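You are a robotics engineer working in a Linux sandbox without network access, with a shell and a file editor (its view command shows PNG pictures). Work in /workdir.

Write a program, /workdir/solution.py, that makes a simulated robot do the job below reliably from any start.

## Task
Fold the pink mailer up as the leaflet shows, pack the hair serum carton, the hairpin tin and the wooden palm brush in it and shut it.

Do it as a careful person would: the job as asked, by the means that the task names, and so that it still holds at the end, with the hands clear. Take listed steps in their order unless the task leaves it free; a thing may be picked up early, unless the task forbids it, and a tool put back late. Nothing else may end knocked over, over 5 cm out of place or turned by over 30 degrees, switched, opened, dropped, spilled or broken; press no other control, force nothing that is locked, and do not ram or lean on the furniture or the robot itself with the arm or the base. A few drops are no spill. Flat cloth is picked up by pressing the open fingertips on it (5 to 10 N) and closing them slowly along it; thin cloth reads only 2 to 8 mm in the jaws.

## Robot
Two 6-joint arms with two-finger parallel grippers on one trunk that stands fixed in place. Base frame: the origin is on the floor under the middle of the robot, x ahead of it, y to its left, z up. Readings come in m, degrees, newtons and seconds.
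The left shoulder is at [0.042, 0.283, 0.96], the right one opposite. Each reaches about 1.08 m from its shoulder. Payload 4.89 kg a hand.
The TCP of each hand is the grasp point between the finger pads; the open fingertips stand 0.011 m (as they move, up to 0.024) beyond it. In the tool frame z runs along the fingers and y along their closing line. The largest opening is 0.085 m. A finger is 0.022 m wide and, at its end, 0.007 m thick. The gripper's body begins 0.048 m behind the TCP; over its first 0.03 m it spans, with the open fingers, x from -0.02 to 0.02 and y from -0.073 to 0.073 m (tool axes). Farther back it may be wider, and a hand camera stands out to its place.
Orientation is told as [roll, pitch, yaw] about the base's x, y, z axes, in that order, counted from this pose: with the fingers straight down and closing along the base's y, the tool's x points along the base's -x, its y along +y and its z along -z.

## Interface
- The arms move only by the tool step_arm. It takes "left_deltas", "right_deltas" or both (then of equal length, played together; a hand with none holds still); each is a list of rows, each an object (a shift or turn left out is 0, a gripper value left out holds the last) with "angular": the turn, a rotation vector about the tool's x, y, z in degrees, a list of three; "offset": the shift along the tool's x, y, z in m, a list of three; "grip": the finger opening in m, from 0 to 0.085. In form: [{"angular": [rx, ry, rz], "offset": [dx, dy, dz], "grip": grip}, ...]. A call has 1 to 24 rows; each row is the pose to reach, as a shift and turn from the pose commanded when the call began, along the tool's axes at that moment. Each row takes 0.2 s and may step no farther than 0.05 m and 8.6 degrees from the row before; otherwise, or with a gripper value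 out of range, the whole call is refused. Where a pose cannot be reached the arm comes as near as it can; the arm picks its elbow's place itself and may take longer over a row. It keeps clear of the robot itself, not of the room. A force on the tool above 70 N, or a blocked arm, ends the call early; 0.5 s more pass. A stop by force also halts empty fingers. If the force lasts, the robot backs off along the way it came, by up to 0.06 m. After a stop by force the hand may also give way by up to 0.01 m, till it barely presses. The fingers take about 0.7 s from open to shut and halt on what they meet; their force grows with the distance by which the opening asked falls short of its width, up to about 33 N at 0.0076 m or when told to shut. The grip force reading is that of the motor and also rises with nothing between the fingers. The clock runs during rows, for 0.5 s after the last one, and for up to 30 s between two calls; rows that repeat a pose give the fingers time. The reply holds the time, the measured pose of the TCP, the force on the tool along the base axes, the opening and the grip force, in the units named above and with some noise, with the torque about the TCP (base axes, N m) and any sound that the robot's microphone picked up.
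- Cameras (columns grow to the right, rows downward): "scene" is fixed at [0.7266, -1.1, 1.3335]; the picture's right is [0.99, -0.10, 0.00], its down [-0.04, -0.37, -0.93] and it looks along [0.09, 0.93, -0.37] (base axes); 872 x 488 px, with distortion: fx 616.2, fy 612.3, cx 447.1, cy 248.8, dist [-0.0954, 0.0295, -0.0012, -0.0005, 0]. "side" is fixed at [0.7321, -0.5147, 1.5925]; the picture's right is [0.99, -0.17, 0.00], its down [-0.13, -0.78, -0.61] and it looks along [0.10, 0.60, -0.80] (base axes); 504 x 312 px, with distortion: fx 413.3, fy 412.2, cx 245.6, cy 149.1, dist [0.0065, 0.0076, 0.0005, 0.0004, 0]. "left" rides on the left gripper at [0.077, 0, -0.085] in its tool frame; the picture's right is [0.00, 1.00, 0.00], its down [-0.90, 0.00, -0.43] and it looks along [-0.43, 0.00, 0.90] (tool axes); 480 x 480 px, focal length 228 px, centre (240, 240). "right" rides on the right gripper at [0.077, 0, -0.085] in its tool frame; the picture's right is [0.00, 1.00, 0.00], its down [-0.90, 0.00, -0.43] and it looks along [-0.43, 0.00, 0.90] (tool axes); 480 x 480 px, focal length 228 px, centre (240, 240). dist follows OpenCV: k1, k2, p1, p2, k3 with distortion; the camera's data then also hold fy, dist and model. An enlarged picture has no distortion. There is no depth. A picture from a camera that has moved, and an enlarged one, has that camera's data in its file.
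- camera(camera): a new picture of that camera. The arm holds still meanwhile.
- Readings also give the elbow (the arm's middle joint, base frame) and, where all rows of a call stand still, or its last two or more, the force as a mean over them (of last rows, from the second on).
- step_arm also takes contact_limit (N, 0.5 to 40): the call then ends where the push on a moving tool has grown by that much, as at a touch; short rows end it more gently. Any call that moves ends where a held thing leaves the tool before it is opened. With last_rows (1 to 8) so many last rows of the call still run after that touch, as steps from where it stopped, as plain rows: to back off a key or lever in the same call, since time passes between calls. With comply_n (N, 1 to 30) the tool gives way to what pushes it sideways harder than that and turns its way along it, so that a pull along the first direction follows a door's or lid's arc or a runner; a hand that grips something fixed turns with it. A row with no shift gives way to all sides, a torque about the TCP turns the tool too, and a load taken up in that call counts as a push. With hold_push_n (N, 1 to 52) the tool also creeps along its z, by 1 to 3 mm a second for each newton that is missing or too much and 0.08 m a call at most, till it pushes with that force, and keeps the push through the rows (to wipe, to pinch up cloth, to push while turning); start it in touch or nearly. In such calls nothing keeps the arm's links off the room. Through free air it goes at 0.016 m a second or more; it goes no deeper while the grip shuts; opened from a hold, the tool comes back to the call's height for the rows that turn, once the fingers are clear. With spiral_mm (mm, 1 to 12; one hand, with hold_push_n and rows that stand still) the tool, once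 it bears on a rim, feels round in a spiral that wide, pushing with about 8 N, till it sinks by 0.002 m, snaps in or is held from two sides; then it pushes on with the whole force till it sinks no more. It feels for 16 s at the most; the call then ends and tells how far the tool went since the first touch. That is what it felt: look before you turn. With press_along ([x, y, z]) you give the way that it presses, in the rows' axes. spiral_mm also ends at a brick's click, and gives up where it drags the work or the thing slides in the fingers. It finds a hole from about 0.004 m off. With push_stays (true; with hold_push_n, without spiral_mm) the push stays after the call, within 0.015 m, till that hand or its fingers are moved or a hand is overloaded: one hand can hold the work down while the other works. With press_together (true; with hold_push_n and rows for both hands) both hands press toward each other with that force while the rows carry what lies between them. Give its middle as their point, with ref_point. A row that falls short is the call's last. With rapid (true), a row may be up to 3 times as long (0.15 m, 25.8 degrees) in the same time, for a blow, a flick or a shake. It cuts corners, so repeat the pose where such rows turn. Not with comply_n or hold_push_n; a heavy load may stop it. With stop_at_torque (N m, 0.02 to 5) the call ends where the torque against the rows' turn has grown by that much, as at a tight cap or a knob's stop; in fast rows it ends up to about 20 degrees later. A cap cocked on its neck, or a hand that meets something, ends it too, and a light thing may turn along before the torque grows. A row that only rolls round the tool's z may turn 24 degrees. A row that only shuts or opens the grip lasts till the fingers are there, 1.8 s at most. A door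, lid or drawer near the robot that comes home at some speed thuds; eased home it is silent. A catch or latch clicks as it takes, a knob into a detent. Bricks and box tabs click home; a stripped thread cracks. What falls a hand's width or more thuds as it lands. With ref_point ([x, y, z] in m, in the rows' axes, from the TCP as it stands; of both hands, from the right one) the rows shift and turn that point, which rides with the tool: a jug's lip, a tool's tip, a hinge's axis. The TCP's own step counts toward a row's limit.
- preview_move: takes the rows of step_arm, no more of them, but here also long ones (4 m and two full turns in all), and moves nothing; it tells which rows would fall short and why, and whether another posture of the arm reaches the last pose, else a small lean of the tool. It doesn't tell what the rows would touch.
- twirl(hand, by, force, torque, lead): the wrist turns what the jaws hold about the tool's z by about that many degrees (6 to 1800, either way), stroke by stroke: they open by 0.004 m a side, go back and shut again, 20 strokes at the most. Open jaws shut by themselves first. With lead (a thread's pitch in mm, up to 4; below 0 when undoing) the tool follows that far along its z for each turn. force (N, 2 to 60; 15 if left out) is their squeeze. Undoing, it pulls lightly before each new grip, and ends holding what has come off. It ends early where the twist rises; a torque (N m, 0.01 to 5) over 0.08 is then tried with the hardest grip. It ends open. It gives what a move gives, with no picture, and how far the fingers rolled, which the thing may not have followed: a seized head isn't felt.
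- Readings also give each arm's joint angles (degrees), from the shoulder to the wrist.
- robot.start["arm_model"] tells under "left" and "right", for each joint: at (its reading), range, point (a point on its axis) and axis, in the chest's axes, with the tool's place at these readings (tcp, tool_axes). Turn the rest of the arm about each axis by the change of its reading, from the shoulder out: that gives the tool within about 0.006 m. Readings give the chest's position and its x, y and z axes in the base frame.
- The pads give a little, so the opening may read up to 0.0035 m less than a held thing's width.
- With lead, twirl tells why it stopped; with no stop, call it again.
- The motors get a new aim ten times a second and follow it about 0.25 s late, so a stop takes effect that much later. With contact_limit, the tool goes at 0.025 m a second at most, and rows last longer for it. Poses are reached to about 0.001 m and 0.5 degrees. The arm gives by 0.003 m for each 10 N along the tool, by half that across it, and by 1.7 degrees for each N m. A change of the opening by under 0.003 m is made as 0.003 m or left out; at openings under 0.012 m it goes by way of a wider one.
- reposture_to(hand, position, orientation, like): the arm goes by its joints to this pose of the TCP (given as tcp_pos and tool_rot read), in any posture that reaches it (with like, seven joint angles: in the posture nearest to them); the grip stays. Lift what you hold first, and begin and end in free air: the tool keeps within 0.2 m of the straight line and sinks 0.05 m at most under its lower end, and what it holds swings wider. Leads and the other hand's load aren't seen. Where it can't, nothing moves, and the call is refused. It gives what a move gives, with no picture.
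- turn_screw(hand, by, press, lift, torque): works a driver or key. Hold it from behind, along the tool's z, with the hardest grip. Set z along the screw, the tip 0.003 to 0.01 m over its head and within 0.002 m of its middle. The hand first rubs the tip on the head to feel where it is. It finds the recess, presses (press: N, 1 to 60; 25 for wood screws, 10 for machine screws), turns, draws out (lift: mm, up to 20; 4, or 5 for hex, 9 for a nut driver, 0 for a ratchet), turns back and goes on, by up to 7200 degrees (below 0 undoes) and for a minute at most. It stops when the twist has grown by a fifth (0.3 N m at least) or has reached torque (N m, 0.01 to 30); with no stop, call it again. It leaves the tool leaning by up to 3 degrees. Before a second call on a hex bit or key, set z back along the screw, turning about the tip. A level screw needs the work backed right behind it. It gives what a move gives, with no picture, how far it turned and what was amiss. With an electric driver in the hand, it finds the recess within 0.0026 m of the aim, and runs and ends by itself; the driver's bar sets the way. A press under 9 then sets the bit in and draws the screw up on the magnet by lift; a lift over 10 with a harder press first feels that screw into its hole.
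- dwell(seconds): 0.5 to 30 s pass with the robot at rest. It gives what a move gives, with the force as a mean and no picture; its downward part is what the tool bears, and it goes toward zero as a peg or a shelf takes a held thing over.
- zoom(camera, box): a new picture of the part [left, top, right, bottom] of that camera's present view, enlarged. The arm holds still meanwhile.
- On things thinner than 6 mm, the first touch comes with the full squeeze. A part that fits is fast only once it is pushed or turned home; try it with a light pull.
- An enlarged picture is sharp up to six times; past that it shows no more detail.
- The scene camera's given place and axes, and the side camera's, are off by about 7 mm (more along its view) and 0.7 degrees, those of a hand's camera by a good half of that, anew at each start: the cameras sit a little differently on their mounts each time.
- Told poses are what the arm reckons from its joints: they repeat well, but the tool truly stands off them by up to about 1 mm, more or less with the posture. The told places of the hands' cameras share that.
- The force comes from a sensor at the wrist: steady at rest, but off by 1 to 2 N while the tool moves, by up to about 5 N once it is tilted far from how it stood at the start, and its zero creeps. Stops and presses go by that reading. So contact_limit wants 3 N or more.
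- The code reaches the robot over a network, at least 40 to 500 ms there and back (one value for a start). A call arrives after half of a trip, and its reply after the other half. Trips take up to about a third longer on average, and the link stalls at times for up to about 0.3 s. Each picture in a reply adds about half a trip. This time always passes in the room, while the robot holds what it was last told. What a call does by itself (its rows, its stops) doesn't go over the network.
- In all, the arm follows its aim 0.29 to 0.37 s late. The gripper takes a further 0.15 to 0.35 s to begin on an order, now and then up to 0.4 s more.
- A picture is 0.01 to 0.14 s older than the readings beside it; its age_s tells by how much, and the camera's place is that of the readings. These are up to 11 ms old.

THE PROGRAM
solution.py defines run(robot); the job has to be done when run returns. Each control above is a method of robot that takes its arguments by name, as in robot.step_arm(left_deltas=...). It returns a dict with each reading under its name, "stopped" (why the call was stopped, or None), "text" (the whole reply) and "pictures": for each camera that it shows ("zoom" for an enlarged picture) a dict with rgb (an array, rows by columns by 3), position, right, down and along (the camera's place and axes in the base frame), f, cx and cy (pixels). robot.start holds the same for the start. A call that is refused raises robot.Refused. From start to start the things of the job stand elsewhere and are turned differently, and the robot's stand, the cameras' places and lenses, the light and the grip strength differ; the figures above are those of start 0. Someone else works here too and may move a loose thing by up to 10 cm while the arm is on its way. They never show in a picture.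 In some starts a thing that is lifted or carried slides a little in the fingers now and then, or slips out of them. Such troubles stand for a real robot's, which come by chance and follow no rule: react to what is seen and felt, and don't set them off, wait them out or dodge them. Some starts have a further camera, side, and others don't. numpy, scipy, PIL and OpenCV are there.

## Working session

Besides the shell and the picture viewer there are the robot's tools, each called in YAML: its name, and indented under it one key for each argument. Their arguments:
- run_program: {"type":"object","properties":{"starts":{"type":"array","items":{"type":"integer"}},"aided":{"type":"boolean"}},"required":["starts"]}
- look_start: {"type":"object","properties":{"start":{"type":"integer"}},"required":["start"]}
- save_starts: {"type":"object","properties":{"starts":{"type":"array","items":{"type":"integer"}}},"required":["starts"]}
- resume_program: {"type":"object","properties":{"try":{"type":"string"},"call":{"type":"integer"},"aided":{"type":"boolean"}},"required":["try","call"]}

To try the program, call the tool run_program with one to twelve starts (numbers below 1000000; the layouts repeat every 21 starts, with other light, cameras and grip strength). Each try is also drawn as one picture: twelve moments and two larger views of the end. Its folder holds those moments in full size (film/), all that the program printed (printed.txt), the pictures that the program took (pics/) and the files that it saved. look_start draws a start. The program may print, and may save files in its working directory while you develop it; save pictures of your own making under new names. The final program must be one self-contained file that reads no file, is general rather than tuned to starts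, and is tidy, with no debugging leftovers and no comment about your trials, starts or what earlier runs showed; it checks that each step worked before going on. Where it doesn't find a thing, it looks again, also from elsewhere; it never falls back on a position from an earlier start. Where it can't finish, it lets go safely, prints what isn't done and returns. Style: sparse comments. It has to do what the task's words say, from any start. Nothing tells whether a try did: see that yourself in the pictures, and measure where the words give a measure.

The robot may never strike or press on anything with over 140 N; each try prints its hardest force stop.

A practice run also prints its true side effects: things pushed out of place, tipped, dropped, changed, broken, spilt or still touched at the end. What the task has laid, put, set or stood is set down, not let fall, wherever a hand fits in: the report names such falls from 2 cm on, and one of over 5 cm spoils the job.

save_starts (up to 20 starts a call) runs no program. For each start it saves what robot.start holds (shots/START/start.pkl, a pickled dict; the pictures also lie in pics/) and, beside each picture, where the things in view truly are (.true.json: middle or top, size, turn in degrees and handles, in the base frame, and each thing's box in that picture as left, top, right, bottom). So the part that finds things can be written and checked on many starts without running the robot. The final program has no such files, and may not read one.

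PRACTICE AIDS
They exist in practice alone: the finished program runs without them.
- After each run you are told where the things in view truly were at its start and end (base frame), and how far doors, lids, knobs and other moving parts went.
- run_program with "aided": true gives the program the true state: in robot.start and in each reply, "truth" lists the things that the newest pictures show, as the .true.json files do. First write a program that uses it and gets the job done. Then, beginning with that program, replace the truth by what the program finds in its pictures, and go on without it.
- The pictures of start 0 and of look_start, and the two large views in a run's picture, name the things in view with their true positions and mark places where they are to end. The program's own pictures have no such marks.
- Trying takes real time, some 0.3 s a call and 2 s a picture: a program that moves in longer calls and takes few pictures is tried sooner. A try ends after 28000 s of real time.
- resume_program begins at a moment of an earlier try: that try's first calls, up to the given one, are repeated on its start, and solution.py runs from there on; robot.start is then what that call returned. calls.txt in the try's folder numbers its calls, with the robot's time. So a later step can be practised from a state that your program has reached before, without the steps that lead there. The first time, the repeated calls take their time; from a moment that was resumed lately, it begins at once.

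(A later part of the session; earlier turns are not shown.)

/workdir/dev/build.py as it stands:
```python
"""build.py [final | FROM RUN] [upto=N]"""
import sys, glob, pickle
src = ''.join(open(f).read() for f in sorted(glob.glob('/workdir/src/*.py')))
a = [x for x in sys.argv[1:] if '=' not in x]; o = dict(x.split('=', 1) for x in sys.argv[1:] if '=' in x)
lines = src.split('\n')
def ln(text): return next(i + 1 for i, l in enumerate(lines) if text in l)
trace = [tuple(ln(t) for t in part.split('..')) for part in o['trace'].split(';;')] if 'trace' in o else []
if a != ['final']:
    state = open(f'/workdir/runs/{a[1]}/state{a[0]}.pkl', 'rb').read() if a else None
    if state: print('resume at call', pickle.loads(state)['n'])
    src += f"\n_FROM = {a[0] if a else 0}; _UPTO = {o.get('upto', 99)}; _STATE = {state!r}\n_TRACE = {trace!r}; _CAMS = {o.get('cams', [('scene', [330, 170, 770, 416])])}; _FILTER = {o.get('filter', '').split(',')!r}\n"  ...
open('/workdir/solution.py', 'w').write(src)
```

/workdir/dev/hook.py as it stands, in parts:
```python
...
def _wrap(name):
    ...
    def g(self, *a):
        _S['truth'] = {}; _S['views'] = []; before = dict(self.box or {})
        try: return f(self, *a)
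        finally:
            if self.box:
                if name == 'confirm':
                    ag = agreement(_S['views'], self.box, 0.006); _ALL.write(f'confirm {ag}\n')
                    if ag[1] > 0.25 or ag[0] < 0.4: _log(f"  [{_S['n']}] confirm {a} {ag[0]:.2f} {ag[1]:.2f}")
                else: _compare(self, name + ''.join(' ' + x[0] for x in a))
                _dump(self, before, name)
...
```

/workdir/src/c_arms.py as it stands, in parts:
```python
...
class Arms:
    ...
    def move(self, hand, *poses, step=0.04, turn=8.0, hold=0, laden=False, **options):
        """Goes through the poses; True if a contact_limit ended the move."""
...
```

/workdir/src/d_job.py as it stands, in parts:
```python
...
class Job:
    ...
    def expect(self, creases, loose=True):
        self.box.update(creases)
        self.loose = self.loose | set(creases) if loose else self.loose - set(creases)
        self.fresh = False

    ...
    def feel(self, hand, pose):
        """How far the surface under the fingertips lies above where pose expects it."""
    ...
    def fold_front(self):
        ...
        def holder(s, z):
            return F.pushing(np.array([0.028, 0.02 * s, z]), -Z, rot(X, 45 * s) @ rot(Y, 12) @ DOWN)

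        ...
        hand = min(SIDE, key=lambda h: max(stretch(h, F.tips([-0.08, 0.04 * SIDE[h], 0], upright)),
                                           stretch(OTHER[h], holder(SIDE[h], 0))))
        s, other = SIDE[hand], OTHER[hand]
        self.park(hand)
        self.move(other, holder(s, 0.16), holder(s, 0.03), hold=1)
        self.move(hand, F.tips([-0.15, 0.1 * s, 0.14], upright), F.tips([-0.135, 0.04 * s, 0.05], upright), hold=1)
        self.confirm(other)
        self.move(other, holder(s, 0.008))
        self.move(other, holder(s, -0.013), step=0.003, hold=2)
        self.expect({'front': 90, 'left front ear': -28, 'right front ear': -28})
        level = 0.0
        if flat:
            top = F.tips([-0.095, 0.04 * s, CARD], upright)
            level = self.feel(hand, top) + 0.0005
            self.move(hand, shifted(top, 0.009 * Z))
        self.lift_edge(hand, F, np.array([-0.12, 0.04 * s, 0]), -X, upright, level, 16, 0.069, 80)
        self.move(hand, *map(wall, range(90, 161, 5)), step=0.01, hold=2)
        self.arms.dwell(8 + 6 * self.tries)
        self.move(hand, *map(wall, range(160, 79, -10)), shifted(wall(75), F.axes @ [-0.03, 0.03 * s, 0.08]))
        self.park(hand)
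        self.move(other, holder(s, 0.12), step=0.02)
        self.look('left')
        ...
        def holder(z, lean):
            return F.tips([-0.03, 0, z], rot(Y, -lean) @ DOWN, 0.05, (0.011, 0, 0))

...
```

```bash
cd /workdir && sed -i "s/''.join(' ' + x\[0\] for x in a))/''.join(' ' + x[0] for x in a[:1]))/" dev/hook.py && grep -n "a\[:1\]" dev/hook.py && cat dev/brief.sh dev/last.sh && python3 dev/build.py && grep -n "fold_front\|lift_edge\|feel" runs/040_start16/all.txt | head -90; grep -n "" runs/040_start16/log.txt | head -12
```

```text
66:                else: _compare(self, name + ''.join(' ' + x[0] for x in a[:1]))
#!/bin/bash
# brief.sh [N runs]: only what is unusual
for d in $(ls -dtr /workdir/runs/* | tail -${1:-1}); do echo "##### $d"; grep -v -E '^(Setback|The mailer|Gave up)' $d/printed.txt | tail -12
python3 - $d <<'PY'
import sys,re
L=open(sys.argv[1]+'/log.txt').read().split('\n'); step=''; shown=None; last=''
for l in L:
    if l.startswith('=='): step=l; continue
    odd = l.startswith('>>>') or 'confirm' in l or ('heard' in l and 'click' not in l) or 'reach' in l or 'stopped' in l and 'held thing' not in l
    m=re.search(r'ag=([\d.]+)/(\d) d=\(([-\d.]+),([-\d.]+),([-\d.]+)\)',l)
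    if m and (float(m[1])<0.78 or max(abs(float(m[i])) for i in (3,4))>2.5 or abs(float(m[5]))>1.5): odd=True
    if any(abs(int(a)-int(b))>8 for a,b in re.findall(r'=(-?\d+)/(-?\d+) ?',re.sub(r'ag=\S+','',l))): odd=True
    m=re.search(r'sh=([\d.]+) d=\(([-\d.]+),([-\d.]+),([-\d.]+)\).*tilt=(\d+)',l)
    if m and (float(m[1])<0.45 or max(abs(float(m[i])) for i in (2,3))>3 or abs(float(m[4]))>6 or int(m[5])>3): odd=True
    if 'click' in l: print('   click', re.search(r'F=\[.*?\] w=\S+',l)[0], end=';')
    if odd:
        if shown!=step: print('\n'+step); shown=step
        if l.startswith('>>> Setback') and last and 'look' in last: print('  (prev)'+last[:190])
        print(l[:190]); last=''
    else: last=l
print()
PY
done
#!/bin/bash
# last.sh [N runs] [width]
for d in $(ls -dtr /workdir/runs/* | tail -${1:-1}); do echo "##### $d"; grep -v -E '^(Setback|The mailer|Gave up)' $d/printed.txt | tail -12; cut -c1-${2:-200} $d/log.txt; done
11:   [19] fold_front:729 r F=[-1 -1 -2] w=0.0 z=53.0  
12:   [20] fold_front:730 l F=[0 0 0] w=0.0 z=73.9  
14:   [22] fold_front:732 r F=[-1 -2 -2] w=0.0 z=30.8  
15:   [23] fold_front:733 r F=[-5 -3 20] w=0.0 z=23.4  
16:   [24] feel:704 l F=[0 0 0] w=0.0 z=35.4  
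17:   [25] feel:705 l F=[1 0 5] w=0.0 z=27.2  
18:   [26] fold_front:739 l F=[0 0 0] w=0.0 z=36.1  
19:   [27] lift_edge:688 l F=[0 0 0] w=0.0 z=25.1  
20:   [28] lift_edge:690 l F=[0 0 0] w=0.0 z=25.0  
21:   [29] lift_edge:690 l F=[-2  1  0] w=0.0 z=25.7  
22:   [30] lift_edge:690 l F=[-7  4  1] w=0.0 z=25.4  
23:   [31] lift_edge:692 l F=[-8  8  0] w=0.0 z=25.3  
24:   [32] lift_edge:692 l F=[-10  10   1] w=0.0 z=25.2  
25:   [33] lift_edge:692 l F=[-12  11   3] w=0.0 z=25.2  
26:   [34] lift_edge:694 l F=[0 0 0] w=0.0 z=72.3  
27:   [35] lift_edge:697 l F=[0 0 0] w=0.0 z=70.2  
28:   [36] lift_edge:688 l F=[0 0 0] w=0.0 z=24.7  
29:   [37] lift_edge:690 l F=[0 0 0] w=0.0 z=25.4  
30:   [38] lift_edge:690 l F=[0 0 0] w=0.0 z=25.3  
31:   [39] lift_edge:690 l F=[ 0 -1  0] w=0.0 z=24.9  
32:   [40] lift_edge:690 l F=[-2  1  0] w=0.0 z=25.4  
33:   [41] lift_edge:690 l F=[-5  3  1] w=0.0 z=24.9  
34:   [42] lift_edge:692 l F=[-12   9   3] w=0.0 z=24.4  
35:   [43] lift_edge:692 l F=[-12  11   3] w=0.0 z=24.4  
36:   [44] lift_edge:692 l F=[-14  13   3] w=0.0 z=24.4  
37:   [45] lift_edge:694 l F=[ 0  0 -1] w=0.0 z=72.1  
38:   [46] lift_edge:697 l F=[ 0 -1  0] w=0.0 z=70.0  
39:   [47] lift_edge:688 l F=[ 0 -1  0] w=0.0 z=24.9  
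40:   [48] lift_edge:690 l F=[-1  0  0] w=0.0 z=24.6  
41:   [49] lift_edge:690 l F=[0 0 0] w=0.0 z=24.9  
42:   [50] lift_edge:690 l F=[0 0 0] w=0.0 z=24.5  
43:   [51] lift_edge:690 l F=[0 0 0] w=0.0 z=25.1  
44:   [52] lift_edge:690 l F=[0 0 0] w=0.0 z=24.6  
45:   [53] lift_edge:690 l F=[-2  2  1] w=0.0 z=25.0  
46:   [54] lift_edge:700 l F=[ 0  0 -1] w=0.0 z=78.2  
47:   [55] fold_front:741 l F=[-1 -1  0] w=0.0 z=44.3  
48:   [56] fold_front:742 r F=[ 2 -5 19] w=0.0 z=23.4  
49:   [57] fold_front:743 l F=[0 0 0] w=0.0 z=150.0  
50:   [58] fold_front:744 l F=[0 0 0] w=0.0 z=278.7  
51:   [59] fold_front:745 r F=[ 0 -1 -2] w=0.0 z=142.7  
58:   [70] fold_front:728 l F=[ 0 -1  0] w=84.8 z=279.3  
59:   [71] fold_front:729 r F=[-1 -1 -1] w=0.0 z=52.6  
60:   [72] fold_front:730 l F=[0 0 0] w=0.0 z=73.3  
62:   [74] fold_front:732 r F=[ 0 -1 -2] w=0.0 z=31.1  
63:   [75] fold_front:733 r F=[-5 -3 20] w=0.0 z=23.4  
64:   [76] lift_edge:688 l F=[0 0 2] w=0.0 z=24.1  
65:   [77] lift_edge:690 l F=[0 0 1] w=0.0 z=24.1  
66:   [78] lift_edge:690 l F=[-2  2  4] w=0.0 z=24.2  
67:   [79] lift_edge:690 l F=[-7  5  6] w=0.0 z=24.3  
68:   [80] lift_edge:692 l F=[-10   8   7] w=0.0 z=24.2  
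69:   [81] lift_edge:692 l F=[-11   9   7] w=0.0 z=24.1  
70:   [82] lift_edge:692 l F=[-12  11   8] w=0.0 z=24.2  
71:   [83] lift_edge:694 l F=[-4  2 -1] w=0.0 z=69.3  
72:   [84] lift_edge:697 l F=[0 0 0] w=0.0 z=69.0  
73:   [85] lift_edge:700 l F=[-3  2  2] w=0.0 z=77.4  
74:   [86] fold_front:741 l F=[-10   4  12] w=0.0 z=48.9  
75:   [87] fold_front:742 r F=[ 2 -5 18] w=0.0 z=23.5  
76:   [88] fold_front:743 l F=[0 0 0] w=0.0 z=149.5  
77:   [89] fold_front:744 l F=[0 0 0] w=0.0 z=279.0  
78:   [90] fold_front:745 r F=[-1 -2 -2] w=0.0 z=142.7  
166:   [192] feel:704 r F=[0 0 0] w=0.0 z=30.9  
167:   [193] feel:705 r F=[-3 -1  8] w=0.0 z=23.9  
168:   [194] lift_edge:688 r F=[ 0 -1  2] w=0.0 z=24.0  
169:   [195] lift_edge:690 r F=[-1 -3  2] w=0.0 z=24.0  
170:   [196] lift_edge:690 r F=[-3 -8  5] w=0.0 z=24.0  
171:   [197] lift_edge:692 r F=[ -2 -11   5] w=0.0 z=24.1  
172:   [198] lift_edge:694 r F=[-1 -9  7] w=0.0 z=72.6  
173:   [199] lift_edge:697 r F=[-1  1  0] w=0.0 z=68.5  
174:   [200] lift_edge:700 r F=[-1 -2  1] w=0.0 z=69.1  
205:   [233] feel:704 l F=[0 0 0] w=0.0 z=31.7  
206:   [234] feel:705 l F=[-3  0  8] w=0.0 z=24.0  
207:   [235] lift_edge:688 l F=[-1  2  2] w=0.0 z=24.2  
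208:   [236] lift_edge:690 l F=[-1  7  2] w=0.0 z=24.3  
209:   [237] lift_edge:692 l F=[-1  9  2] w=0.0 z=24.3  
210:   [238] lift_edge:692 l F=[-1 11  2] w=0.0 z=24.4  
211:   [239] lift_edge:692 l F=[-2 14  1] w=0.0 z=24.3  
212:   [240] lift_edge:694 l F=[-1  8  6] w=0.0 z=73.1  
213:   [241] lift_edge:697 l F=[ 0 -1  0] w=0.0 z=69.5  
214:   [242] lift_edge:700 l F=[0 1 1] w=0.0 z=69.1  
1:== 0 g  call 0 t=0
2:  [18] survey (0.759,0.210,-36) ag=0.95/8 d=(-0.3,-0.4,0.4)
3:== 1 fold_front  call 18 t=34
4:  [64] look l (0.763,0.208,-37) ag=0.94/2 d=(-0.3,-0.7,-0.1) fr=2/3 lfe=2/0 rfe=4/0
5:>>> Setback: the front fold stands at 2 degrees
6:  [69] look l (0.763,0.208,-37) ag=0.94/2 d=(-0.2,-0.8,-0.1) fr=2/3 lfe=2/0 rfe=3/0
7:  [95] look l (0.766,0.207,-38) ag=0.94/2 d=(-0.4,-0.3,0.3) fr=92/92 lfe=-29/-29 rfe=-30/-29
8:== 2 fold_back  call 95 t=211
9:  [107] look l (0.674,0.281,-90) ag=0.96/2 d=(-0.7,-0.4,0.2) fr=90/90 lfe=-28/-29 rfe=-30/-29
10:  [126] look l (0.677,0.282,-91) ag=0.94/2 d=(-0.4,-0.5,0.4) fr=80/80 ba=85/84 li=-36/-36 lfe=-28/-29 lbe=-27/-26 rfe=-29/-29 rbe=-28/-26
11:== 3 fold_ears right call 126 t=284
12:  [136] look r (0.700,0.211,0) ag=0.88/2 d=(0.7,-0.7,0.4) fr=90/90 ba=81/80 li=-37/-36 lfe=-29/-29 lbe=-28/-26 rfe=-29/-29 rbe=-27
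```

```bash
cd /workdir && python3 - <<'E'
import re
p='src/d_job.py'; s=open(p).read()
s=s.replace("""        self.move(other, holder(s, -0.013), step=0.003, hold=2)
        self.expect({'front': 90,""","""        self.move(other, holder(s, -0.018), step=0.003, hold=2)
        self.expect({'front': 90,""")
s=s.replace("level = self.feel(hand, top) + 0.0005","level = self.feel(hand, top) - 0.0002")
open(p,'w').write(s)
E
python3 dev/build.py; nproc; free -g | head -2
```

```text
2
               total        used        free      shared  buff/cache   available
Mem:               3           0           3           0           0           3
```

run_program:
  starts: [24,25,27,28,29,31]
  aided: true

```text
start 24: the program ran to its end; ended at 805 s after 369 calls; force stops 0; side effects: none; picture: runs/041_start24/film.png
truly, at the start (base frame, m): pink mailer middle [0.777, 0.216, 0.741], turned -96.0 degrees; hair serum carton middle [0.814, -0.171, 0.757], turned -100.0 degrees; pink mailer inside top [0.781, 0.216, 0.743], turned -96.0 degrees; hairpin tin middle [0.729, -0.163, 0.756], turned -93.0 degrees; wooden palm brush middle [0.899, -0.18, 0.757], turned -90.0 degrees; goods board middle [0.814, -0.171, 0.744], turned -96.0 degrees; pink mailer front wall middle [0.692, 0.225, 0.741], turned to 0.0 degrees (shut 90.0, open 0.0); pink mailer left front ear middle [0.705, 0.342, 0.741], turned to -0.0 degrees (shut 90.0, open 0.0); pink mailer right front ear middle [0.681, 0.108, 0.741], turned to -0.0 degrees (shut 90.0, open 0.0); pink mailer right inner wall middle [0.757, 0.01, 0.741], turned to -0.0 degrees (shut 90.0, open 0.0); pink mailer left outer wall middle [0.79, 0.349, 0.741], turned to -0.0 degrees (shut 90.0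, open 0.0); pink mailer right outer wall middle [0.764, 0.084, 0.741], turned to -0.0 degrees (shut 90.0, open 0.0); pink mailer right wall top middle [0.76, 0.046, 0.741], turned to -0.0 degrees (shut 90.0, open 0.0); pink mailer left wall top middle [0.794, 0.386, 0.741], turned to -0.0 degrees (shut 90.0, open 0.0)
truly, at the end (base frame, m): pink mailer middle [0.699, 0.097, 0.741], turned -89.0 degrees; hair serum carton middle [0.699, 0.097, 0.752], turned -90.0 degrees; pink mailer inside top [0.703, 0.097, 0.743], turned -89.0 degrees; hairpin tin middle [0.697, 0.1, 0.769], turned -89.0 degrees; wooden palm brush middle [0.694, 0.098, 0.786], turned -88.0 degrees; pink mailer left wall top middle [0.697, 0.192, 0.811], turned to 87.7 degrees (shut 90.0, open 0.0); pink mailer left front ear middle [0.668, 0.192, 0.775], turned to 89.4 degrees (shut 90.0, open 0.0); pink mailer left outer wall middle [0.697, 0.196, 0.776], turned to 89.6 degrees (shut 90.0, open 0.0); pink mailer left inner wall middle [0.697, 0.189, 0.777], turned to 91.7 degrees (shut 90.0, open 0.0); pink mailer left lid wing middle [0.699, 0.181, 0.783], turned to 97.9 degrees (shut 90.0, open 0.0); pink mailer left back ear middle [0.725, 0.193, 0.774], turned to 89.5 degrees (shut 90.0, open 0.0); pink mailer right wall top middle [0.7, 0.002, 0.811], turned to 80.6 degrees (shut 90.0, open 0.0); pink mailer right front ear middle [0.671, 0.002, 0.775], turned to 89.5 degrees (shut 90.0, open 0.0); pink mailer front wall middle [0.647, 0.096, 0.776], turned to 89.3 degrees (shut 90.0, open 0.0); pink mailer tuck flap middle [0.65, 0.096, 0.776], turned to 88.5 degrees (shut 90.0, open 0.0); pink mailer lid middle [0.699, 0.097, 0.809], turned to 91.1 degrees (shut 90.0, open 0.0)
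truly, parts that move: pink mailer front wall turns from 90 (shut) to 0 (open) degrees: 0 at the start, 0 to 152 on the way, 89.3 at the end; pink mailer left front ear turns from 90 (shut) to 0 (open) degrees: -0 at the start, -47.7 to 158 on the way, 89.4 at the end; pink mailer right front ear turns from 90 (shut) to 0 (open) degrees: -0 at the start, -47.7 to 158.7 on the way, 89.5 at the end; pink mailer right inner wall turns from 90 (shut) to 0 (open) degrees: -0 at the start, -0 to 133.9 on the way, 98.7 at the end; pink mailer left outer wall turns from 90 (shut) to 0 (open) degrees: -0 at the start, -0.1 to 90.4 on the way, 89.6 at the end; pink mailer right outer wall turns from 90 (shut) to 0 (open) degrees: -0 at the start, -0.6 to 90.4 on the way, 89.7 at the end; pink mailer right wall top turns from 90 (shut) to 0 (open) degrees: -0 at the start, -0 to 85.3 on the way, 80.6 at the end; pink mailer left wall top turns from 90 (shut) to 0 (open) degrees: -0 at the start, -0 to 91.4 on the way, 87.7 at the end
The mailer is folded, packed and shut.

start 25: the program ran to its end; ended at 833 s after 390 calls; force stops 0; side effects: none; picture: runs/041_start25/film.png
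truly, at the start (base frame, m): pink mailer middle [0.782, 0.177, 0.741], turned -71.0 degrees; hair serum carton middle [0.843, -0.167, 0.757], turned -105.0 degrees; pink mailer inside top [0.786, 0.179, 0.743], turned -71.0 degrees; hairpin tin middle [0.76, -0.151, 0.756], turned -98.0 degrees; wooden palm brush middle [0.927, -0.184, 0.757], turned -95.0 degrees; pink mailer left inner wall middle [0.714, 0.374, 0.741], turned to -0.0 degrees (shut 90.0, open 0.0); pink mailer left wall top middle [0.726, 0.339, 0.741], turned to -0.0 degrees (shut 90.0, open 0.0); pink mailer left outer wall middle [0.739, 0.303, 0.741], turned to -0.0 degrees (shut 90.0, open 0.0); pink mailer left front ear middle [0.664, 0.261, 0.741], turned to -0.0 degrees (shut 90.0, open 0.0); goods board middle [0.843, -0.167, 0.744], turned -101.0 degrees; pink mailer left back ear middle [0.824, 0.316, 0.741], turned to 0.0 degrees (shut 90.0, open 0.0); pink mailer front wall middle [0.701, 0.149, 0.741], turned to 0.0 degrees (shut 90.0, open 0.0); pink mailer left lid wing middle [0.906, 0.339, 0.741], turned to 0.0 degrees (shut 90.0, open 0.0); pink mailer back wall middle [0.863, 0.205, 0.741], turned to -0.0 degrees (shut 90.0, open 0.0); pink mailer right inner wall middle [0.849, -0.019, 0.741], turned to -0.0 degrees (shut 90.0, open 0.0); pink mailer right front ear middle [0.74, 0.039, 0.741], turned to -0.0 degrees (shut 90.0, open 0.0)
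truly, at the end (base frame, m): pink mailer middle [0.698, 0.097, 0.741], turned -90.0 degrees; hair serum carton middle [0.7, 0.095, 0.752], turned -90.0 degrees; pink mailer inside top [0.702, 0.097, 0.743], turned -90.0 degrees; hairpin tin middle [0.697, 0.097, 0.769], turned -89.0 degrees; wooden palm brush middle [0.694, 0.096, 0.786], turned -91.0 degrees; pink mailer left wall top middle [0.697, 0.192, 0.811], turned to 83.2 degrees (shut 90.0, open 0.0); pink mailer left front ear middle [0.668, 0.192, 0.775], turned to 89.5 degrees (shut 90.0, open 0.0); pink mailer left outer wall middle [0.697, 0.195, 0.776], turned to 89.6 degrees (shut 90.0, open 0.0); pink mailer left inner wall middle [0.697, 0.188, 0.778], turned to 96.2 degrees (shut 90.0, open 0.0); pink mailer left lid wing middle [0.699, 0.181, 0.784], turned to 95.0 degrees (shut 90.0, open 0.0); pink mailer left back ear middle [0.726, 0.192, 0.774], turned to 89.5 degrees (shut 90.0, open 0.0); pink mailer right wall top middle [0.698, 0.001, 0.811], turned to 82.8 degrees (shut 90.0, open 0.0); pink mailer right front ear middle [0.669, 0.001, 0.775], turned to 89.5 degrees (shut 90.0, open 0.0); pink mailer front wall middle [0.646, 0.096, 0.776], turned to 89.4 degrees (shut 90.0, open 0.0); pink mailer tuck flap middle [0.649, 0.096, 0.777], turned to 89.2 degrees (shut 90.0, open 0.0); pink mailer right outer wall middle [0.698, -0.002, 0.776], turned to 89.6 degrees (shut 90.0, open 0.0)
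truly, parts that move: pink mailer left inner wall turns from 90 (shut) to 0 (open) degrees: -0 at the start, -0 to 131.3 on the way, 96.2 at the end; pink mailer left wall top turns from 90 (shut) to 0 (open) degrees: -0 at the start, -0.6 to 87.2 on the way, 83.2 at the end; pink mailer left outer wall turns from 90 (shut) to 0 (open) degrees: -0 at the start, -0.1 to 90.4 on the way, 89.6 at the end; pink mailer left front ear turns from 90 (shut) to 0 (open) degrees: -0 at the start, -44.5 to 161.3 on the way, 89.5 at the end; pink mailer left back ear turns from 90 (shut) to 0 (open) degrees: 0 at the start, -52.5 to 150.8 on the way, 89.5 at the end; pink mailer front wall turns from 90 (shut) to 0 (open) degrees: 0 at the start, 0 to 151.1 on the way, 89.4 at the end; pink mailer left lid wing turns from 90 (shut) to 0 (open) degrees: 0 at the start, 0 to 160.5 on the way, 95 at the end; pink mailer back wall turns from 90 (shut) to 0 (open) degrees: -0 at the start, -0 to 153.4 on the way, 90.9 at the end
The mailer is folded, packed and shut.

start 27: the program ran to its end; ended at 623 s after 300 calls; force stops 0; side effects: pin tin was dropped, not set down; hairpin tin was let fall 7 cm into its place; picture: runs/041_start27/film.png
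truly, at the start (base frame, m): pink mailer middle [0.77, 0.209, 0.741], turned -87.0 degrees; hair serum carton middle [0.812, -0.161, 0.757], turned -76.0 degrees; pink mailer inside top [0.774, 0.209, 0.743], turned -87.0 degrees; hairpin tin middle [0.732, -0.187, 0.756], turned -69.0 degrees; wooden palm brush middle [0.893, -0.135, 0.757], turned -66.0 degrees; pink mailer left front ear middle [0.679, 0.322, 0.741], turned to -0.0 degrees (shut 90.0, open 0.0); pink mailer front wall middle [0.684, 0.205, 0.741], turned to 0.0 degrees (shut 90.0, open 0.0); pink mailer left outer wall middle [0.763, 0.342, 0.741], turned to -0.0 degrees (shut 90.0, open 0.0); pink mailer left wall top middle [0.761, 0.38, 0.741], turned to -0.0 degrees (shut 90.0, open 0.0); goods board middle [0.812, -0.161, 0.744], turned -72.0 degrees; pink mailer right front ear middle [0.691, 0.087, 0.741], turned to -0.0 degrees (shut 90.0, open 0.0); pink mailer left inner wall middle [0.759, 0.417, 0.741], turned to -0.0 degrees (shut 90.0, open 0.0); pink mailer left back ear middle [0.848, 0.331, 0.741], turned to 0.0 degrees (shut 90.0, open 0.0); pink mailer right outer wall middle [0.777, 0.076, 0.741], turned to -0.0 degrees (shut 90.0, open 0.0); pink mailer right inner wall middle [0.78, 0.002, 0.741], turned to -0.0 degrees (shut 90.0, open 0.0); pink mailer back wall middle [0.856, 0.214, 0.741], turned to -0.0 degrees (shut 90.0, open 0.0)
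truly, at the end (base frame, m): pink mailer middle [0.708, 0.12, 0.741], turned -83.0 degrees; hair serum carton middle [0.709, 0.118, 0.752], turned -83.0 degrees; pink mailer inside top [0.712, 0.12, 0.743], turned -83.0 degrees; hairpin tin middle [0.71, 0.098, 0.769], turned -82.0 degrees; wooden palm brush middle [0.893, -0.135, 0.757], turned -66.0 degrees; pink mailer left wall top middle [0.696, 0.214, 0.81], turned to 92.1 degrees (shut 90.0, open 0.0); pink mailer left front ear middle [0.667, 0.21, 0.775], turned to 89.4 degrees (shut 90.0, open 0.0); pink mailer left lid wing middle [0.776, 0.241, 0.85], turned to 0.0 degrees (shut 90.0, open 0.0); pink mailer left outer wall middle [0.695, 0.218, 0.776], turned to 89.6 degrees (shut 90.0, open 0.0); pink mailer left inner wall middle [0.696, 0.21, 0.777], turned to 87.3 degrees (shut 90.0, open 0.0); pink mailer left back ear middle [0.725, 0.218, 0.775], turned to 89.4 degrees (shut 90.0, open 0.0); pink mailer front wall middle [0.656, 0.113, 0.776], turned to 89.0 degrees (shut 90.0, open 0.0); goods board middle [0.812, -0.161, 0.744], turned -72.0 degrees; pink mailer lid middle [0.79, 0.13, 0.85], turned to -35.8 degrees (shut 90.0, open 0.0); pink mailer right wall top middle [0.719, 0.025, 0.811], turned to 87.9 degrees (shut 90.0, open 0.0); pink mailer right front ear middle [0.69, 0.022, 0.775], turned to 89.4 degrees (shut 90.0, open 0.0)
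truly, parts that move: pink mailer left front ear turns from 90 (shut) to 0 (open) degrees: -0 at the start, -44.2 to 157.1 on the way, 89.4 at the end; pink mailer front wall turns from 90 (shut) to 0 (open) degrees: 0 at the start, 0 to 151.1 on the way, 89 at the end; pink mailer left outer wall turns from 90 (shut) to 0 (open) degrees: -0 at the start, -0.1 to 90.4 on the way, 89.6 at the end; pink mailer left wall top turns from 90 (shut) to 0 (open) degrees: -0 at the start, -0 to 94.6 on the way, 92.1 at the end; pink mailer right front ear turns from 90 (shut) to 0 (open) degrees: -0 at the start, -44.2 to 158.3 on the way, 89.4 at the end; pink mailer left inner wall turns from 90 (shut) to 0 (open) degrees: -0 at the start, -0 to 133.6 on the way, 87.3 at the end; pink mailer left back ear turns from 90 (shut) to 0 (open) degrees: 0 at the start, -51.5 to 151.8 on the way, 89.4 at the end; pink mailer right outer wall turns from 90 (shut) to 0 (open) degrees: -0 at the start, -0.6 to 90.5 on the way, 89.6 at the end
Setback: a finger landed on something beside the tin
Setback: the right arm fell short
Setback: the right arm fell short
Setback: the right arm fell short
Gave up (the right arm fell short). Not done: packing the tin, packing the brush, the left wing, the tuck, the right wing, shutting the lid

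start 28: the program ran to its end; ended at 803 s after 375 calls; force stops 0; side effects: none; picture: runs/041_start28/film.png
truly, at the start (base frame, m): pink mailer middle [0.748, 0.16, 0.741], turned -75.0 degrees; hair serum carton middle [0.796, -0.182, 0.757], turned -102.0 degrees; pink mailer inside top [0.752, 0.161, 0.743], turned -75.0 degrees; hairpin tin middle [0.712, -0.17, 0.756], turned -95.0 degrees; wooden palm brush middle [0.88, -0.194, 0.757], turned -92.0 degrees; pink mailer left front ear middle [0.636, 0.252, 0.741], turned to -0.0 degrees (shut 90.0, open 0.0); pink mailer front wall middle [0.665, 0.138, 0.741], turned to 0.0 degrees (shut 90.0, open 0.0); pink mailer left outer wall middle [0.714, 0.289, 0.741], turned to -0.0 degrees (shut 90.0, open 0.0); pink mailer left wall top middle [0.704, 0.325, 0.741], turned to -0.0 degrees (shut 90.0, open 0.0); pink mailer right front ear middle [0.697, 0.025, 0.741], turned to -0.0 degrees (shut 90.0, open 0.0); goods board middle [0.796, -0.182, 0.744], turned -98.0 degrees; pink mailer left inner wall middle [0.695, 0.361, 0.741], turned to -0.0 degrees (shut 90.0, open 0.0); pink mailer left back ear middle [0.8, 0.296, 0.741], turned to 0.0 degrees (shut 90.0, open 0.0); pink mailer back wall middle [0.832, 0.182, 0.741], turned to -0.0 degrees (shut 90.0, open 0.0); pink mailer right outer wall middle [0.782, 0.032, 0.741], turned to -0.0 degrees (shut 90.0, open 0.0); pink mailer right wall top middle [0.792, -0.005, 0.741], turned to -0.0 degrees (shut 90.0, open 0.0)
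truly, at the end (base frame, m): pink mailer middle [0.698, 0.094, 0.741], turned -91.0 degrees; hair serum carton middle [0.7, 0.093, 0.752], turned -91.0 degrees; pink mailer inside top [0.702, 0.094, 0.743], turned -91.0 degrees; hairpin tin middle [0.697, 0.096, 0.769], turned -91.0 degrees; wooden palm brush middle [0.694, 0.095, 0.786], turned -91.0 degrees; pink mailer left wall top middle [0.7, 0.189, 0.811], turned to 85.8 degrees (shut 90.0, open 0.0); pink mailer left front ear middle [0.671, 0.19, 0.775], turned to 89.5 degrees (shut 90.0, open 0.0); pink mailer left outer wall middle [0.7, 0.193, 0.776], turned to 89.6 degrees (shut 90.0, open 0.0); pink mailer left inner wall middle [0.7, 0.186, 0.777], turned to 93.6 degrees (shut 90.0, open 0.0); pink mailer left lid wing middle [0.701, 0.179, 0.784], turned to 94.8 degrees (shut 90.0, open 0.0); pink mailer left back ear middle [0.728, 0.189, 0.774], turned to 89.5 degrees (shut 90.0, open 0.0); pink mailer right wall top middle [0.696, -0.001, 0.811], turned to 89.7 degrees (shut 90.0, open 0.0); goods board middle [0.796, -0.182, 0.744], turned -98.0 degrees; pink mailer right front ear middle [0.667, 0.0, 0.775], turned to 89.4 degrees (shut 90.0, open 0.0); pink mailer right outer wall middle [0.696, -0.004, 0.776], turned to 89.6 degrees (shut 90.0, open 0.0); pink mailer front wall middle [0.646, 0.095, 0.776], turned to 89.3 degrees (shut 90.0, open 0.0)
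truly, parts that move: pink mailer left front ear turns from 90 (shut) to 0 (open) degrees: -0 at the start, -51.4 to 158.3 on the way, 89.5 at the end; pink mailer front wall turns from 90 (shut) to 0 (open) degrees: 0 at the start, 0 to 153 on the way, 89.3 at the end; pink mailer left outer wall turns from 90 (shut) to 0 (open) degrees: -0 at the start, -0.1 to 90.4 on the way, 89.6 at the end; pink mailer left wall top turns from 90 (shut) to 0 (open) degrees: -0 at the start, -0.5 to 89.7 on the way, 85.8 at the end; pink mailer right front ear turns from 90 (shut) to 0 (open) degrees: -0 at the start, -51.4 to 157.7 on the way, 89.4 at the end; pink mailer left inner wall turns from 90 (shut) to 0 (open) degrees: -0 at the start, -0 to 133.1 on the way, 93.6 at the end; pink mailer left back ear turns from 90 (shut) to 0 (open) degrees: 0 at the start, -49.3 to 149.1 on the way, 89.5 at the end; pink mailer back wall turns from 90 (shut) to 0 (open) degrees: -0 at the start, -0 to 152.5 on the way, 91 at the end
The mailer is folded, packed and shut.

start 29: the program ran to its end; ended at 951 s after 395 calls; force stops 0; side effects: none; picture: runs/041_start29/film.png
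truly, at the start (base frame, m): pink mailer middle [0.76, 0.191, 0.741], turned -92.0 degrees; hair serum carton middle [0.783, -0.191, 0.757], turned -98.0 degrees; pink mailer inside top [0.764, 0.191, 0.743], turned -92.0 degrees; hairpin tin middle [0.698, -0.185, 0.756], turned -91.0 degrees; wooden palm brush middle [0.867, -0.198, 0.757], turned -88.0 degrees; pink mailer front wall middle [0.675, 0.195, 0.741], turned to 0.0 degrees (shut 90.0, open 0.0); pink mailer left front ear middle [0.681, 0.313, 0.741], turned to -0.0 degrees (shut 90.0, open 0.0); pink mailer left outer wall middle [0.766, 0.324, 0.741], turned to -0.0 degrees (shut 90.0, open 0.0); pink mailer right front ear middle [0.671, 0.077, 0.741], turned to -0.0 degrees (shut 90.0, open 0.0); goods board middle [0.783, -0.191, 0.744], turned -94.0 degrees; pink mailer left wall top middle [0.768, 0.362, 0.741], turned to -0.0 degrees (shut 90.0, open 0.0); pink mailer back wall middle [0.846, 0.188, 0.741], turned to -0.0 degrees (shut 90.0, open 0.0); pink mailer right outer wall middle [0.755, 0.059, 0.741], turned to -0.0 degrees (shut 90.0, open 0.0); pink mailer left inner wall middle [0.769, 0.399, 0.741], turned to -0.0 degrees (shut 90.0, open 0.0); pink mailer left back ear middle [0.85, 0.305, 0.741], turned to 0.0 degrees (shut 90.0, open 0.0); pink mailer right wall top middle [0.753, 0.021, 0.741], turned to -0.0 degrees (shut 90.0, open 0.0)
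truly, at the end (base frame, m): pink mailer middle [0.695, 0.1, 0.741], turned -90.0 degrees; hair serum carton middle [0.697, 0.099, 0.752], turned -90.0 degrees; pink mailer inside top [0.699, 0.1, 0.743], turned -90.0 degrees; hairpin tin middle [0.695, 0.101, 0.769], turned -90.0 degrees; wooden palm brush middle [0.692, 0.1, 0.786], turned -91.0 degrees; pink mailer left wall top middle [0.695, 0.195, 0.81], turned to 93.5 degrees (shut 90.0, open 0.0); pink mailer left front ear middle [0.666, 0.195, 0.775], turned to 89.4 degrees (shut 90.0, open 0.0); pink mailer left outer wall middle [0.695, 0.198, 0.776], turned to 89.6 degrees (shut 90.0, open 0.0); pink mailer left inner wall middle [0.695, 0.191, 0.776], turned to 85.9 degrees (shut 90.0, open 0.0); pink mailer left lid wing middle [0.696, 0.184, 0.785], turned to 96.9 degrees (shut 90.0, open 0.0); pink mailer left back ear middle [0.723, 0.195, 0.774], turned to 89.5 degrees (shut 90.0, open 0.0); goods board middle [0.783, -0.191, 0.744], turned -94.0 degrees; pink mailer right wall top middle [0.696, 0.005, 0.811], turned to 90.2 degrees (shut 90.0, open 0.0); pink mailer right front ear middle [0.666, 0.005, 0.775], turned to 89.4 degrees (shut 90.0, open 0.0); pink mailer tuck flap middle [0.646, 0.1, 0.778], turned to 89.9 degrees (shut 90.0, open 0.0); pink mailer front wall middle [0.643, 0.1, 0.776], turned to 89.2 degrees (shut 90.0, open 0.0)
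truly, parts that move: pink mailer front wall turns from 90 (shut) to 0 (open) degrees: 0 at the start, 0 to 150.4 on the way, 89.2 at the end; pink mailer left front ear turns from 90 (shut) to 0 (open) degrees: -0 at the start, -41.6 to 155 on the way, 89.4 at the end; pink mailer left outer wall turns from 90 (shut) to 0 (open) degrees: -0 at the start, -0.4 to 90.4 on the way, 89.6 at the end; pink mailer right front ear turns from 90 (shut) to 0 (open) degrees: -0 at the start, -41.6 to 159.1 on the way, 89.4 at the end; pink mailer left wall top turns from 90 (shut) to 0 (open) degrees: -0 at the start, -0.4 to 94.9 on the way, 93.5 at the end; pink mailer back wall turns from 90 (shut) to 0 (open) degrees: -0 at the start, -0 to 154 on the way, 91.1 at the end; pink mailer right outer wall turns from 90 (shut) to 0 (open) degrees: -0 at the start, -0.6 to 90.5 on the way, 89.6 at the end; pink mailer left inner wall turns from 90 (shut) to 0 (open) degrees: -0 at the start, -0 to 132.8 on the way, 85.9 at the end
The mailer is folded, packed and shut.

start 31: the program ran to its end; ended at 827 s after 386 calls; force stops 0; side effects: none; picture: runs/041_start31/film.png
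truly, at the start (base frame, m): pink mailer middle [0.757, 0.129, 0.741], turned -117.0 degrees; hair serum carton middle [0.811, -0.168, 0.757], turned -92.0 degrees; pink mailer inside top [0.76, 0.128, 0.743], turned -117.0 degrees; hairpin tin middle [0.726, -0.171, 0.756], turned -85.0 degrees; wooden palm brush middle [0.895, -0.165, 0.757], turned -82.0 degrees; pink mailer front wall middle [0.68, 0.168, 0.741], turned to 0.0 degrees (shut 90.0, open 0.0); pink mailer right front ear middle [0.629, 0.062, 0.741], turned to -0.0 degrees (shut 90.0, open 0.0); pink mailer left front ear middle [0.734, 0.272, 0.741], turned to -0.0 degrees (shut 90.0, open 0.0); goods board middle [0.811, -0.168, 0.744], turned -88.0 degrees; pink mailer right outer wall middle [0.697, 0.01, 0.741], turned to -0.0 degrees (shut 90.0, open 0.0); pink mailer left outer wall middle [0.816, 0.248, 0.741], turned to -0.0 degrees (shut 90.0, open 0.0); pink mailer right wall top middle [0.68, -0.023, 0.741], turned to -0.0 degrees (shut 90.0, open 0.0); pink mailer left wall top middle [0.833, 0.282, 0.741], turned to -0.0 degrees (shut 90.0, open 0.0); pink mailer back wall middle [0.834, 0.091, 0.741], turned to -0.0 degrees (shut 90.0, open 0.0); pink mailer right inner wall middle [0.664, -0.056, 0.741], turned to -0.0 degrees (shut 90.0, open 0.0); pink mailer left inner wall middle [0.85, 0.315, 0.741], turned to -0.0 degrees (shut 90.0, open 0.0)
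truly, at the end (base frame, m): pink mailer middle [0.698, 0.099, 0.741], turned -90.0 degrees; hair serum carton middle [0.698, 0.097, 0.752], turned -90.0 degrees; pink mailer inside top [0.702, 0.099, 0.743], turned -90.0 degrees; hairpin tin middle [0.696, 0.099, 0.769], turned -91.0 degrees; wooden palm brush middle [0.694, 0.099, 0.786], turned -90.0 degrees; pink mailer left wall top middle [0.698, 0.194, 0.811], turned to 84.2 degrees (shut 90.0, open 0.0); pink mailer left front ear middle [0.669, 0.194, 0.775], turned to 89.5 degrees (shut 90.0, open 0.0); pink mailer left outer wall middle [0.698, 0.197, 0.776], turned to 89.6 degrees (shut 90.0, open 0.0); pink mailer left inner wall middle [0.698, 0.19, 0.778], turned to 95.2 degrees (shut 90.0, open 0.0); pink mailer left lid wing middle [0.7, 0.183, 0.784], turned to 96.7 degrees (shut 90.0, open 0.0); pink mailer left back ear middle [0.727, 0.194, 0.774], turned to 89.5 degrees (shut 90.0, open 0.0); pink mailer right wall top middle [0.697, 0.003, 0.811], turned to 90.3 degrees (shut 90.0, open 0.0); pink mailer right front ear middle [0.668, 0.004, 0.775], turned to 89.4 degrees (shut 90.0, open 0.0); pink mailer front wall middle [0.646, 0.099, 0.776], turned to 89.4 degrees (shut 90.0, open 0.0); pink mailer tuck flap middle [0.649, 0.099, 0.776], turned to 88.9 degrees (shut 90.0, open 0.0); pink mailer lid middle [0.698, 0.099, 0.809], turned to 90.7 degrees (shut 90.0, open 0.0)
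truly, parts that move: pink mailer front wall turns from 90 (shut) to 0 (open) degrees: 0 at the start, 0 to 153.3 on the way, 89.4 at the end; pink mailer right front ear turns from 90 (shut) to 0 (open) degrees: -0 at the start, -52.3 to 159.6 on the way, 89.4 at the end; pink mailer left front ear turns from 90 (shut) to 0 (open) degrees: -0 at the start, -52.3 to 158.5 on the way, 89.5 at the end; pink mailer right outer wall turns from 90 (shut) to 0 (open) degrees: -0 at the start, -0.6 to 90.5 on the way, 89.6 at the end; pink mailer left outer wall turns from 90 (shut) to 0 (open) degrees: -0 at the start, -0.1 to 90.5 on the way, 89.6 at the end; pink mailer right wall top turns from 90 (shut) to 0 (open) degrees: -0 at the start, -0.1 to 94.8 on the way, 90.3 at the end; pink mailer left wall top turns from 90 (shut) to 0 (open) degrees: -0 at the start, -0 to 88.4 on the way, 84.2 at the end; pink mailer back wall turns from 90 (shut) to 0 (open) degrees: -0 at the start, -0 to 151.5 on the way, 91 at the end
The mailer is folded, packed and shut.
```

```bash
cd /workdir; dev/brief.sh 6
```

```text
##### /workdir/runs/041_start27
   click F=[-1 -3 21] w=10.4;   click F=[-3  0 16] w=9.9;
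== 8 pack tin call 256 t=539
>>> Setback: a finger landed on something beside the tin
   [277] pack:949 r F=[0 0 0] w=45.5 z=114.4  right hand out of reach, approached as far as the arm can: row 17 (row 17: the arm would meet the other arm; short by 0.
>>> Setback: the right arm fell short
  [288] tin (0.703,0.120,8) sh=0.99 d=(-7,22,0) z=[0.761, 0.777] tilt=0
   [289] pick:913 r F=[0 0 0] w=72.8 z=106.6  right hand out of reach, approached as far as the arm can: row 9 (row 9: the arm would meet the other arm; short by 0.03
>>> Setback: the right arm fell short
  [297] tin (0.704,0.120,8) sh=1.00 d=(-6,22,0) z=[0.761, 0.777] tilt=0
   [298] pick:913 r F=[0 0 0] w=72.3 z=105.8  right hand out of reach, approached as far as the arm can: row 9 (row 9: the arm would meet the other arm; short by 0.03
>>> Setback: the right arm fell short
>>> Gave up (the right arm fell short). Not done: packing the tin, packing the brush, the left wing, the tuck, the right wing, shutting the lid

##### /workdir/runs/041_start24
   click F=[-2 -3 26] w=9.6;   click F=[ 0  0 19] w=9.6;
== 11 fold_tuck  call 303 t=630
  [327] look r (0.689,0.110,-8) ag=0.92/2 d=(1.5,0.7,-0.1) li=-39/-40 tu=53/51 lw=97/98 rt=90/81

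== 12 fold_wing right call 327 t=678
  [339] look r (0.689,0.110,-8) ag=0.93/2 d=(2.2,1.2,-0.2) li=-39/-40 tu=52/50 lw=98/98 rw=96/95 rt=90/81

== 13 shut  call 339 t=713
  [348] look r (0.698,0.098,0) ag=0.88/2 d=(2.3,0.5,0.0) li=-39/-40 tu=52/50 lw=98/98 rw=97/95 rt=90/81 ri=90/98
  [368] look r (0.699,0.098,0) ag=0.90/3 d=(0.4,1.1,-0.6) li=88/91 tu=90/88 lw=98 rw=97/95 rt=90/81 ri=90/99
>>> The mailer is folded, packed and shut.

##### /workdir/runs/041_start28
   click F=[-3 -4 41] w=9.6;   click F=[-2  2 31] w=9.6;
== 11 fold_tuck  call 309 t=629
  [333] look r (0.691,0.113,-8) ag=0.93/2 d=(2.6,1.6,0.0) li=-39/-39 tu=53/51 lw=94/95

== 12 fold_wing right call 333 t=676
  [345] look r (0.691,0.113,-8) ag=0.92/2 d=(2.7,2.3,-0.0) li=-38/-38 tu=53/50 lw=95/95 rw=96/96

== 13 shut  call 345 t=711
  [374] look r (0.699,0.096,-1) ag=0.91/3 d=(1.3,2.3,-0.3) li=89/90 tu=79/89 lw=95 rw=96/95
>>> The mailer is folded, packed and shut.

##### /workdir/runs/041_start31
   click F=[0 2 4] w=9.9;
== 6 fold_side left call 197 t=417
  [201] look l (0.706,0.207,1) ag=0.81/2 d=(1.4,-2.6,0.2) li=-37/-35 lfe=89/87 lbe=88/82
   click F=[-4  1 18] w=9.9;
== 13 shut  call 356 t=737
>>> The mailer is folded, packed and shut.

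##### /workdir/runs/041_start25
   click F=[-3 -6 30] w=9.6;   click F=[ 0  2 19] w=9.6;
== 13 shut  call 360 t=744
>>> The mailer is folded, packed and shut.

##### /workdir/runs/041_start29
   click F=[ 1 -2 19] w=9.5;   click F=[-4  3 19] w=9.5;
== 13 shut  call 365 t=849
>>> The mailer is folded, packed and shut.
```

```bash
cd /workdir && sed -n '/== 7/,$p' runs/041_start27/log.txt | cut -c1-170; grep -n "pick\|pack" runs/041_start27/all.txt | cut -c1-120 | head -40; grep "shut" -A3 runs/041_start{25,29,31}/log.txt | grep "look" | cut -c1-200
```

```text
== 7 pack carton call 225 t=483
  [231] look r (0.710,0.120,7) ag=0.86/2 d=(2.4,-0.3,0.0) li=-35/-36
  [239] look r (0.710,0.119,7) ag=0.86/2 d=(1.8,-0.6,0.3) li=-36/-36
  [241] carton (0.812,-0.161,14) sh=0.57 d=(-0,0,0) z=[0.748, 0.766] tilt=0
  [243] carton (0.811,-0.160,14) sh=0.64 d=(-1,1,0) z=[0.748, 0.766] tilt=0
  [255] carton (0.708,0.118,7) sh=0.60 d=(-1,0,0) z=[0.743, 0.761] tilt=0
== 8 pack tin call 256 t=539
  [258] tin (0.732,-0.188,21) sh=0.95 d=(-0,-1,0) z=[0.748, 0.764] tilt=0
  [260] tin (0.731,-0.188,21) sh=0.97 d=(-1,-1,0) z=[0.748, 0.764] tilt=0
>>> Setback: a finger landed on something beside the tin
  [267] look l (0.709,0.120,7) ag=0.90/2 d=(0.6,-0.3,-0.1) li=-38/-36
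  [269] tin (0.757,-0.172,21) sh=0.99 d=(0,-0,0) z=[0.748, 0.764] tilt=0
  [271] tin (0.757,-0.173,21) sh=0.96 d=(-0,-1,0) z=[0.748, 0.764] tilt=0
   [277] pack:949 r F=[0 0 0] w=45.5 z=114.4  right hand out of reach, approached as far as the arm can: row 17 (row 17: the arm would meet the other arm; short by 0.
>>> Setback: the right arm fell short
  [286] look l (0.709,0.120,7) ag=0.91/2 d=(0.7,-0.5,-0.1) li=-37/-36
  [288] tin (0.703,0.120,8) sh=0.99 d=(-7,22,0) z=[0.761, 0.777] tilt=0
   [289] pick:913 r F=[0 0 0] w=72.8 z=106.6  right hand out of reach, approached as far as the arm can: row 9 (row 9: the arm would meet the other arm; short by 0.03
>>> Setback: the right arm fell short
  [295] look l (0.709,0.120,7) ag=0.91/2 d=(0.7,-0.2,-0.2) li=-37/-36
  [297] tin (0.704,0.120,8) sh=1.00 d=(-6,22,0) z=[0.761, 0.777] tilt=0
   [298] pick:913 r F=[0 0 0] w=72.3 z=105.8  right hand out of reach, approached as far as the arm can: row 9 (row 9: the arm would meet the other arm; short by 0.03
>>> Setback: the right arm fell short
>>> Gave up (the right arm fell short). Not done: packing the tin, packing the brush, the left wing, the tuck, the right wing, shutting the lid
213:   [242] pick:913 r F=[0 0 0] w=60.3 z=96.3  
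214:   [244] pick:921 r F=[0 0 0] w=60.3 z=51.4  
215:   [245] pick:922 r F=[0 0 0] w=60.3 z=27.0 stopped in row 11 (right hand): the force on the tool changed by as mu 
216:   [246] pick:927 r F=[0 0 0] w=60.3 z=39.7  
217:   [247] pick:928 r F=[ 0  0 -1] w=34.1 z=39.6  
218:   [248] pick:930 r F=[ 0  0 -1] w=34.1 z=68.2  
219:   [249] pack:949 r F=[ 0  0 -1] w=34.1 z=119.5  
221:   [251] pack:952 r F=[ 0  0 -1] w=34.1 z=63.1  
222:   [252] pack:953 r F=[0 0 0] w=34.1 z=45.1  
223:   [253] pack:954 r F=[0 0 0] w=39.3 z=45.1  
224:   [254] pack:956 r F=[0 0 0] w=39.3 z=142.1  
225:   [256] pack:962 r F=[0 0 0] w=39.3 z=191.5  
227:   [259] pick:913 r F=[0 0 0] w=72.0 z=93.4  
228:   [261] pick:921 r F=[0 0 0] w=72.0 z=48.2  
229:   [262] pick:922 r F=[0 0 1] w=72.0 z=39.9 stopped in row 6 (right hand): the force on the tool changed by as muc 
234:   [270] pick:913 r F=[0 0 0] w=72.0 z=93.8  
235:   [272] pick:921 r F=[0 0 0] w=72.0 z=49.0  
236:   [273] pick:922 r F=[0 0 1] w=72.0 z=23.5 stopped in row 11 (right hand): the force on the tool changed by as mu 
237:   [274] pick:927 r F=[0 0 0] w=72.0 z=33.9  
238:   [275] pick:928 r F=[0 0 0] w=45.5 z=33.9  
239:   [276] pick:930 r F=[ 0  0 -1] w=45.5 z=62.1  
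240:   [277] pack:949 r F=[0 0 0] w=45.5 z=114.4  right hand out of reach, approached as far as the arm can: row 17 (row
249:   [289] pick:913 r F=[0 0 0] w=72.8 z=106.6  right hand out of reach, approached as far as the arm can: row 9 (row 
255:   [298] pick:913 r F=[0 0 0] w=72.3 z=105.8  right hand out of reach, approached as far as the arm can: row 9 (row 
runs/041_start25/log.txt-  [369] look r (0.698,0.097,0) ag=0.87/2 d=(1.0,0.3,0.2) li=-39/-39 tu=53/51 lw=95/95 rw=97/96 rt=90/83 ri=90/96
runs/041_start25/log.txt-  [389] look r (0.698,0.098,0) ag=0.90/3 d=(0.4,0.6,0.2) li=89/90 tu=90/89 lw=95/95 lt=90/83 rw=97/96 rt=90/83 ri=90/97
runs/041_start29/log.txt-  [374] look r (0.696,0.098,-0) ag=0.88/2 d=(2.1,-0.8,-0.0) li=-39/-40 tu=52/51 lw=97/97 rw=96/95
runs/041_start29/log.txt-  [394] look r (0.696,0.099,0) ag=0.90/3 d=(1.1,-1.2,0.3) li=88/90 tu=90/90 lw=97 rw=96/95
runs/041_start31/log.txt-  [365] look r (0.699,0.099,-0) ag=0.88/2 d=(1.7,-0.2,-0.0) li=-38/-38 tu=53/51 lw=96/97 rw=97/95
runs/041_start31/log.txt-  [385] look r (0.698,0.099,-0) ag=0.91/3 d=(0.4,-0.4,-0.4) li=89/91 tu=90/89 lw=96 lt=90/84 rw=97/95
```

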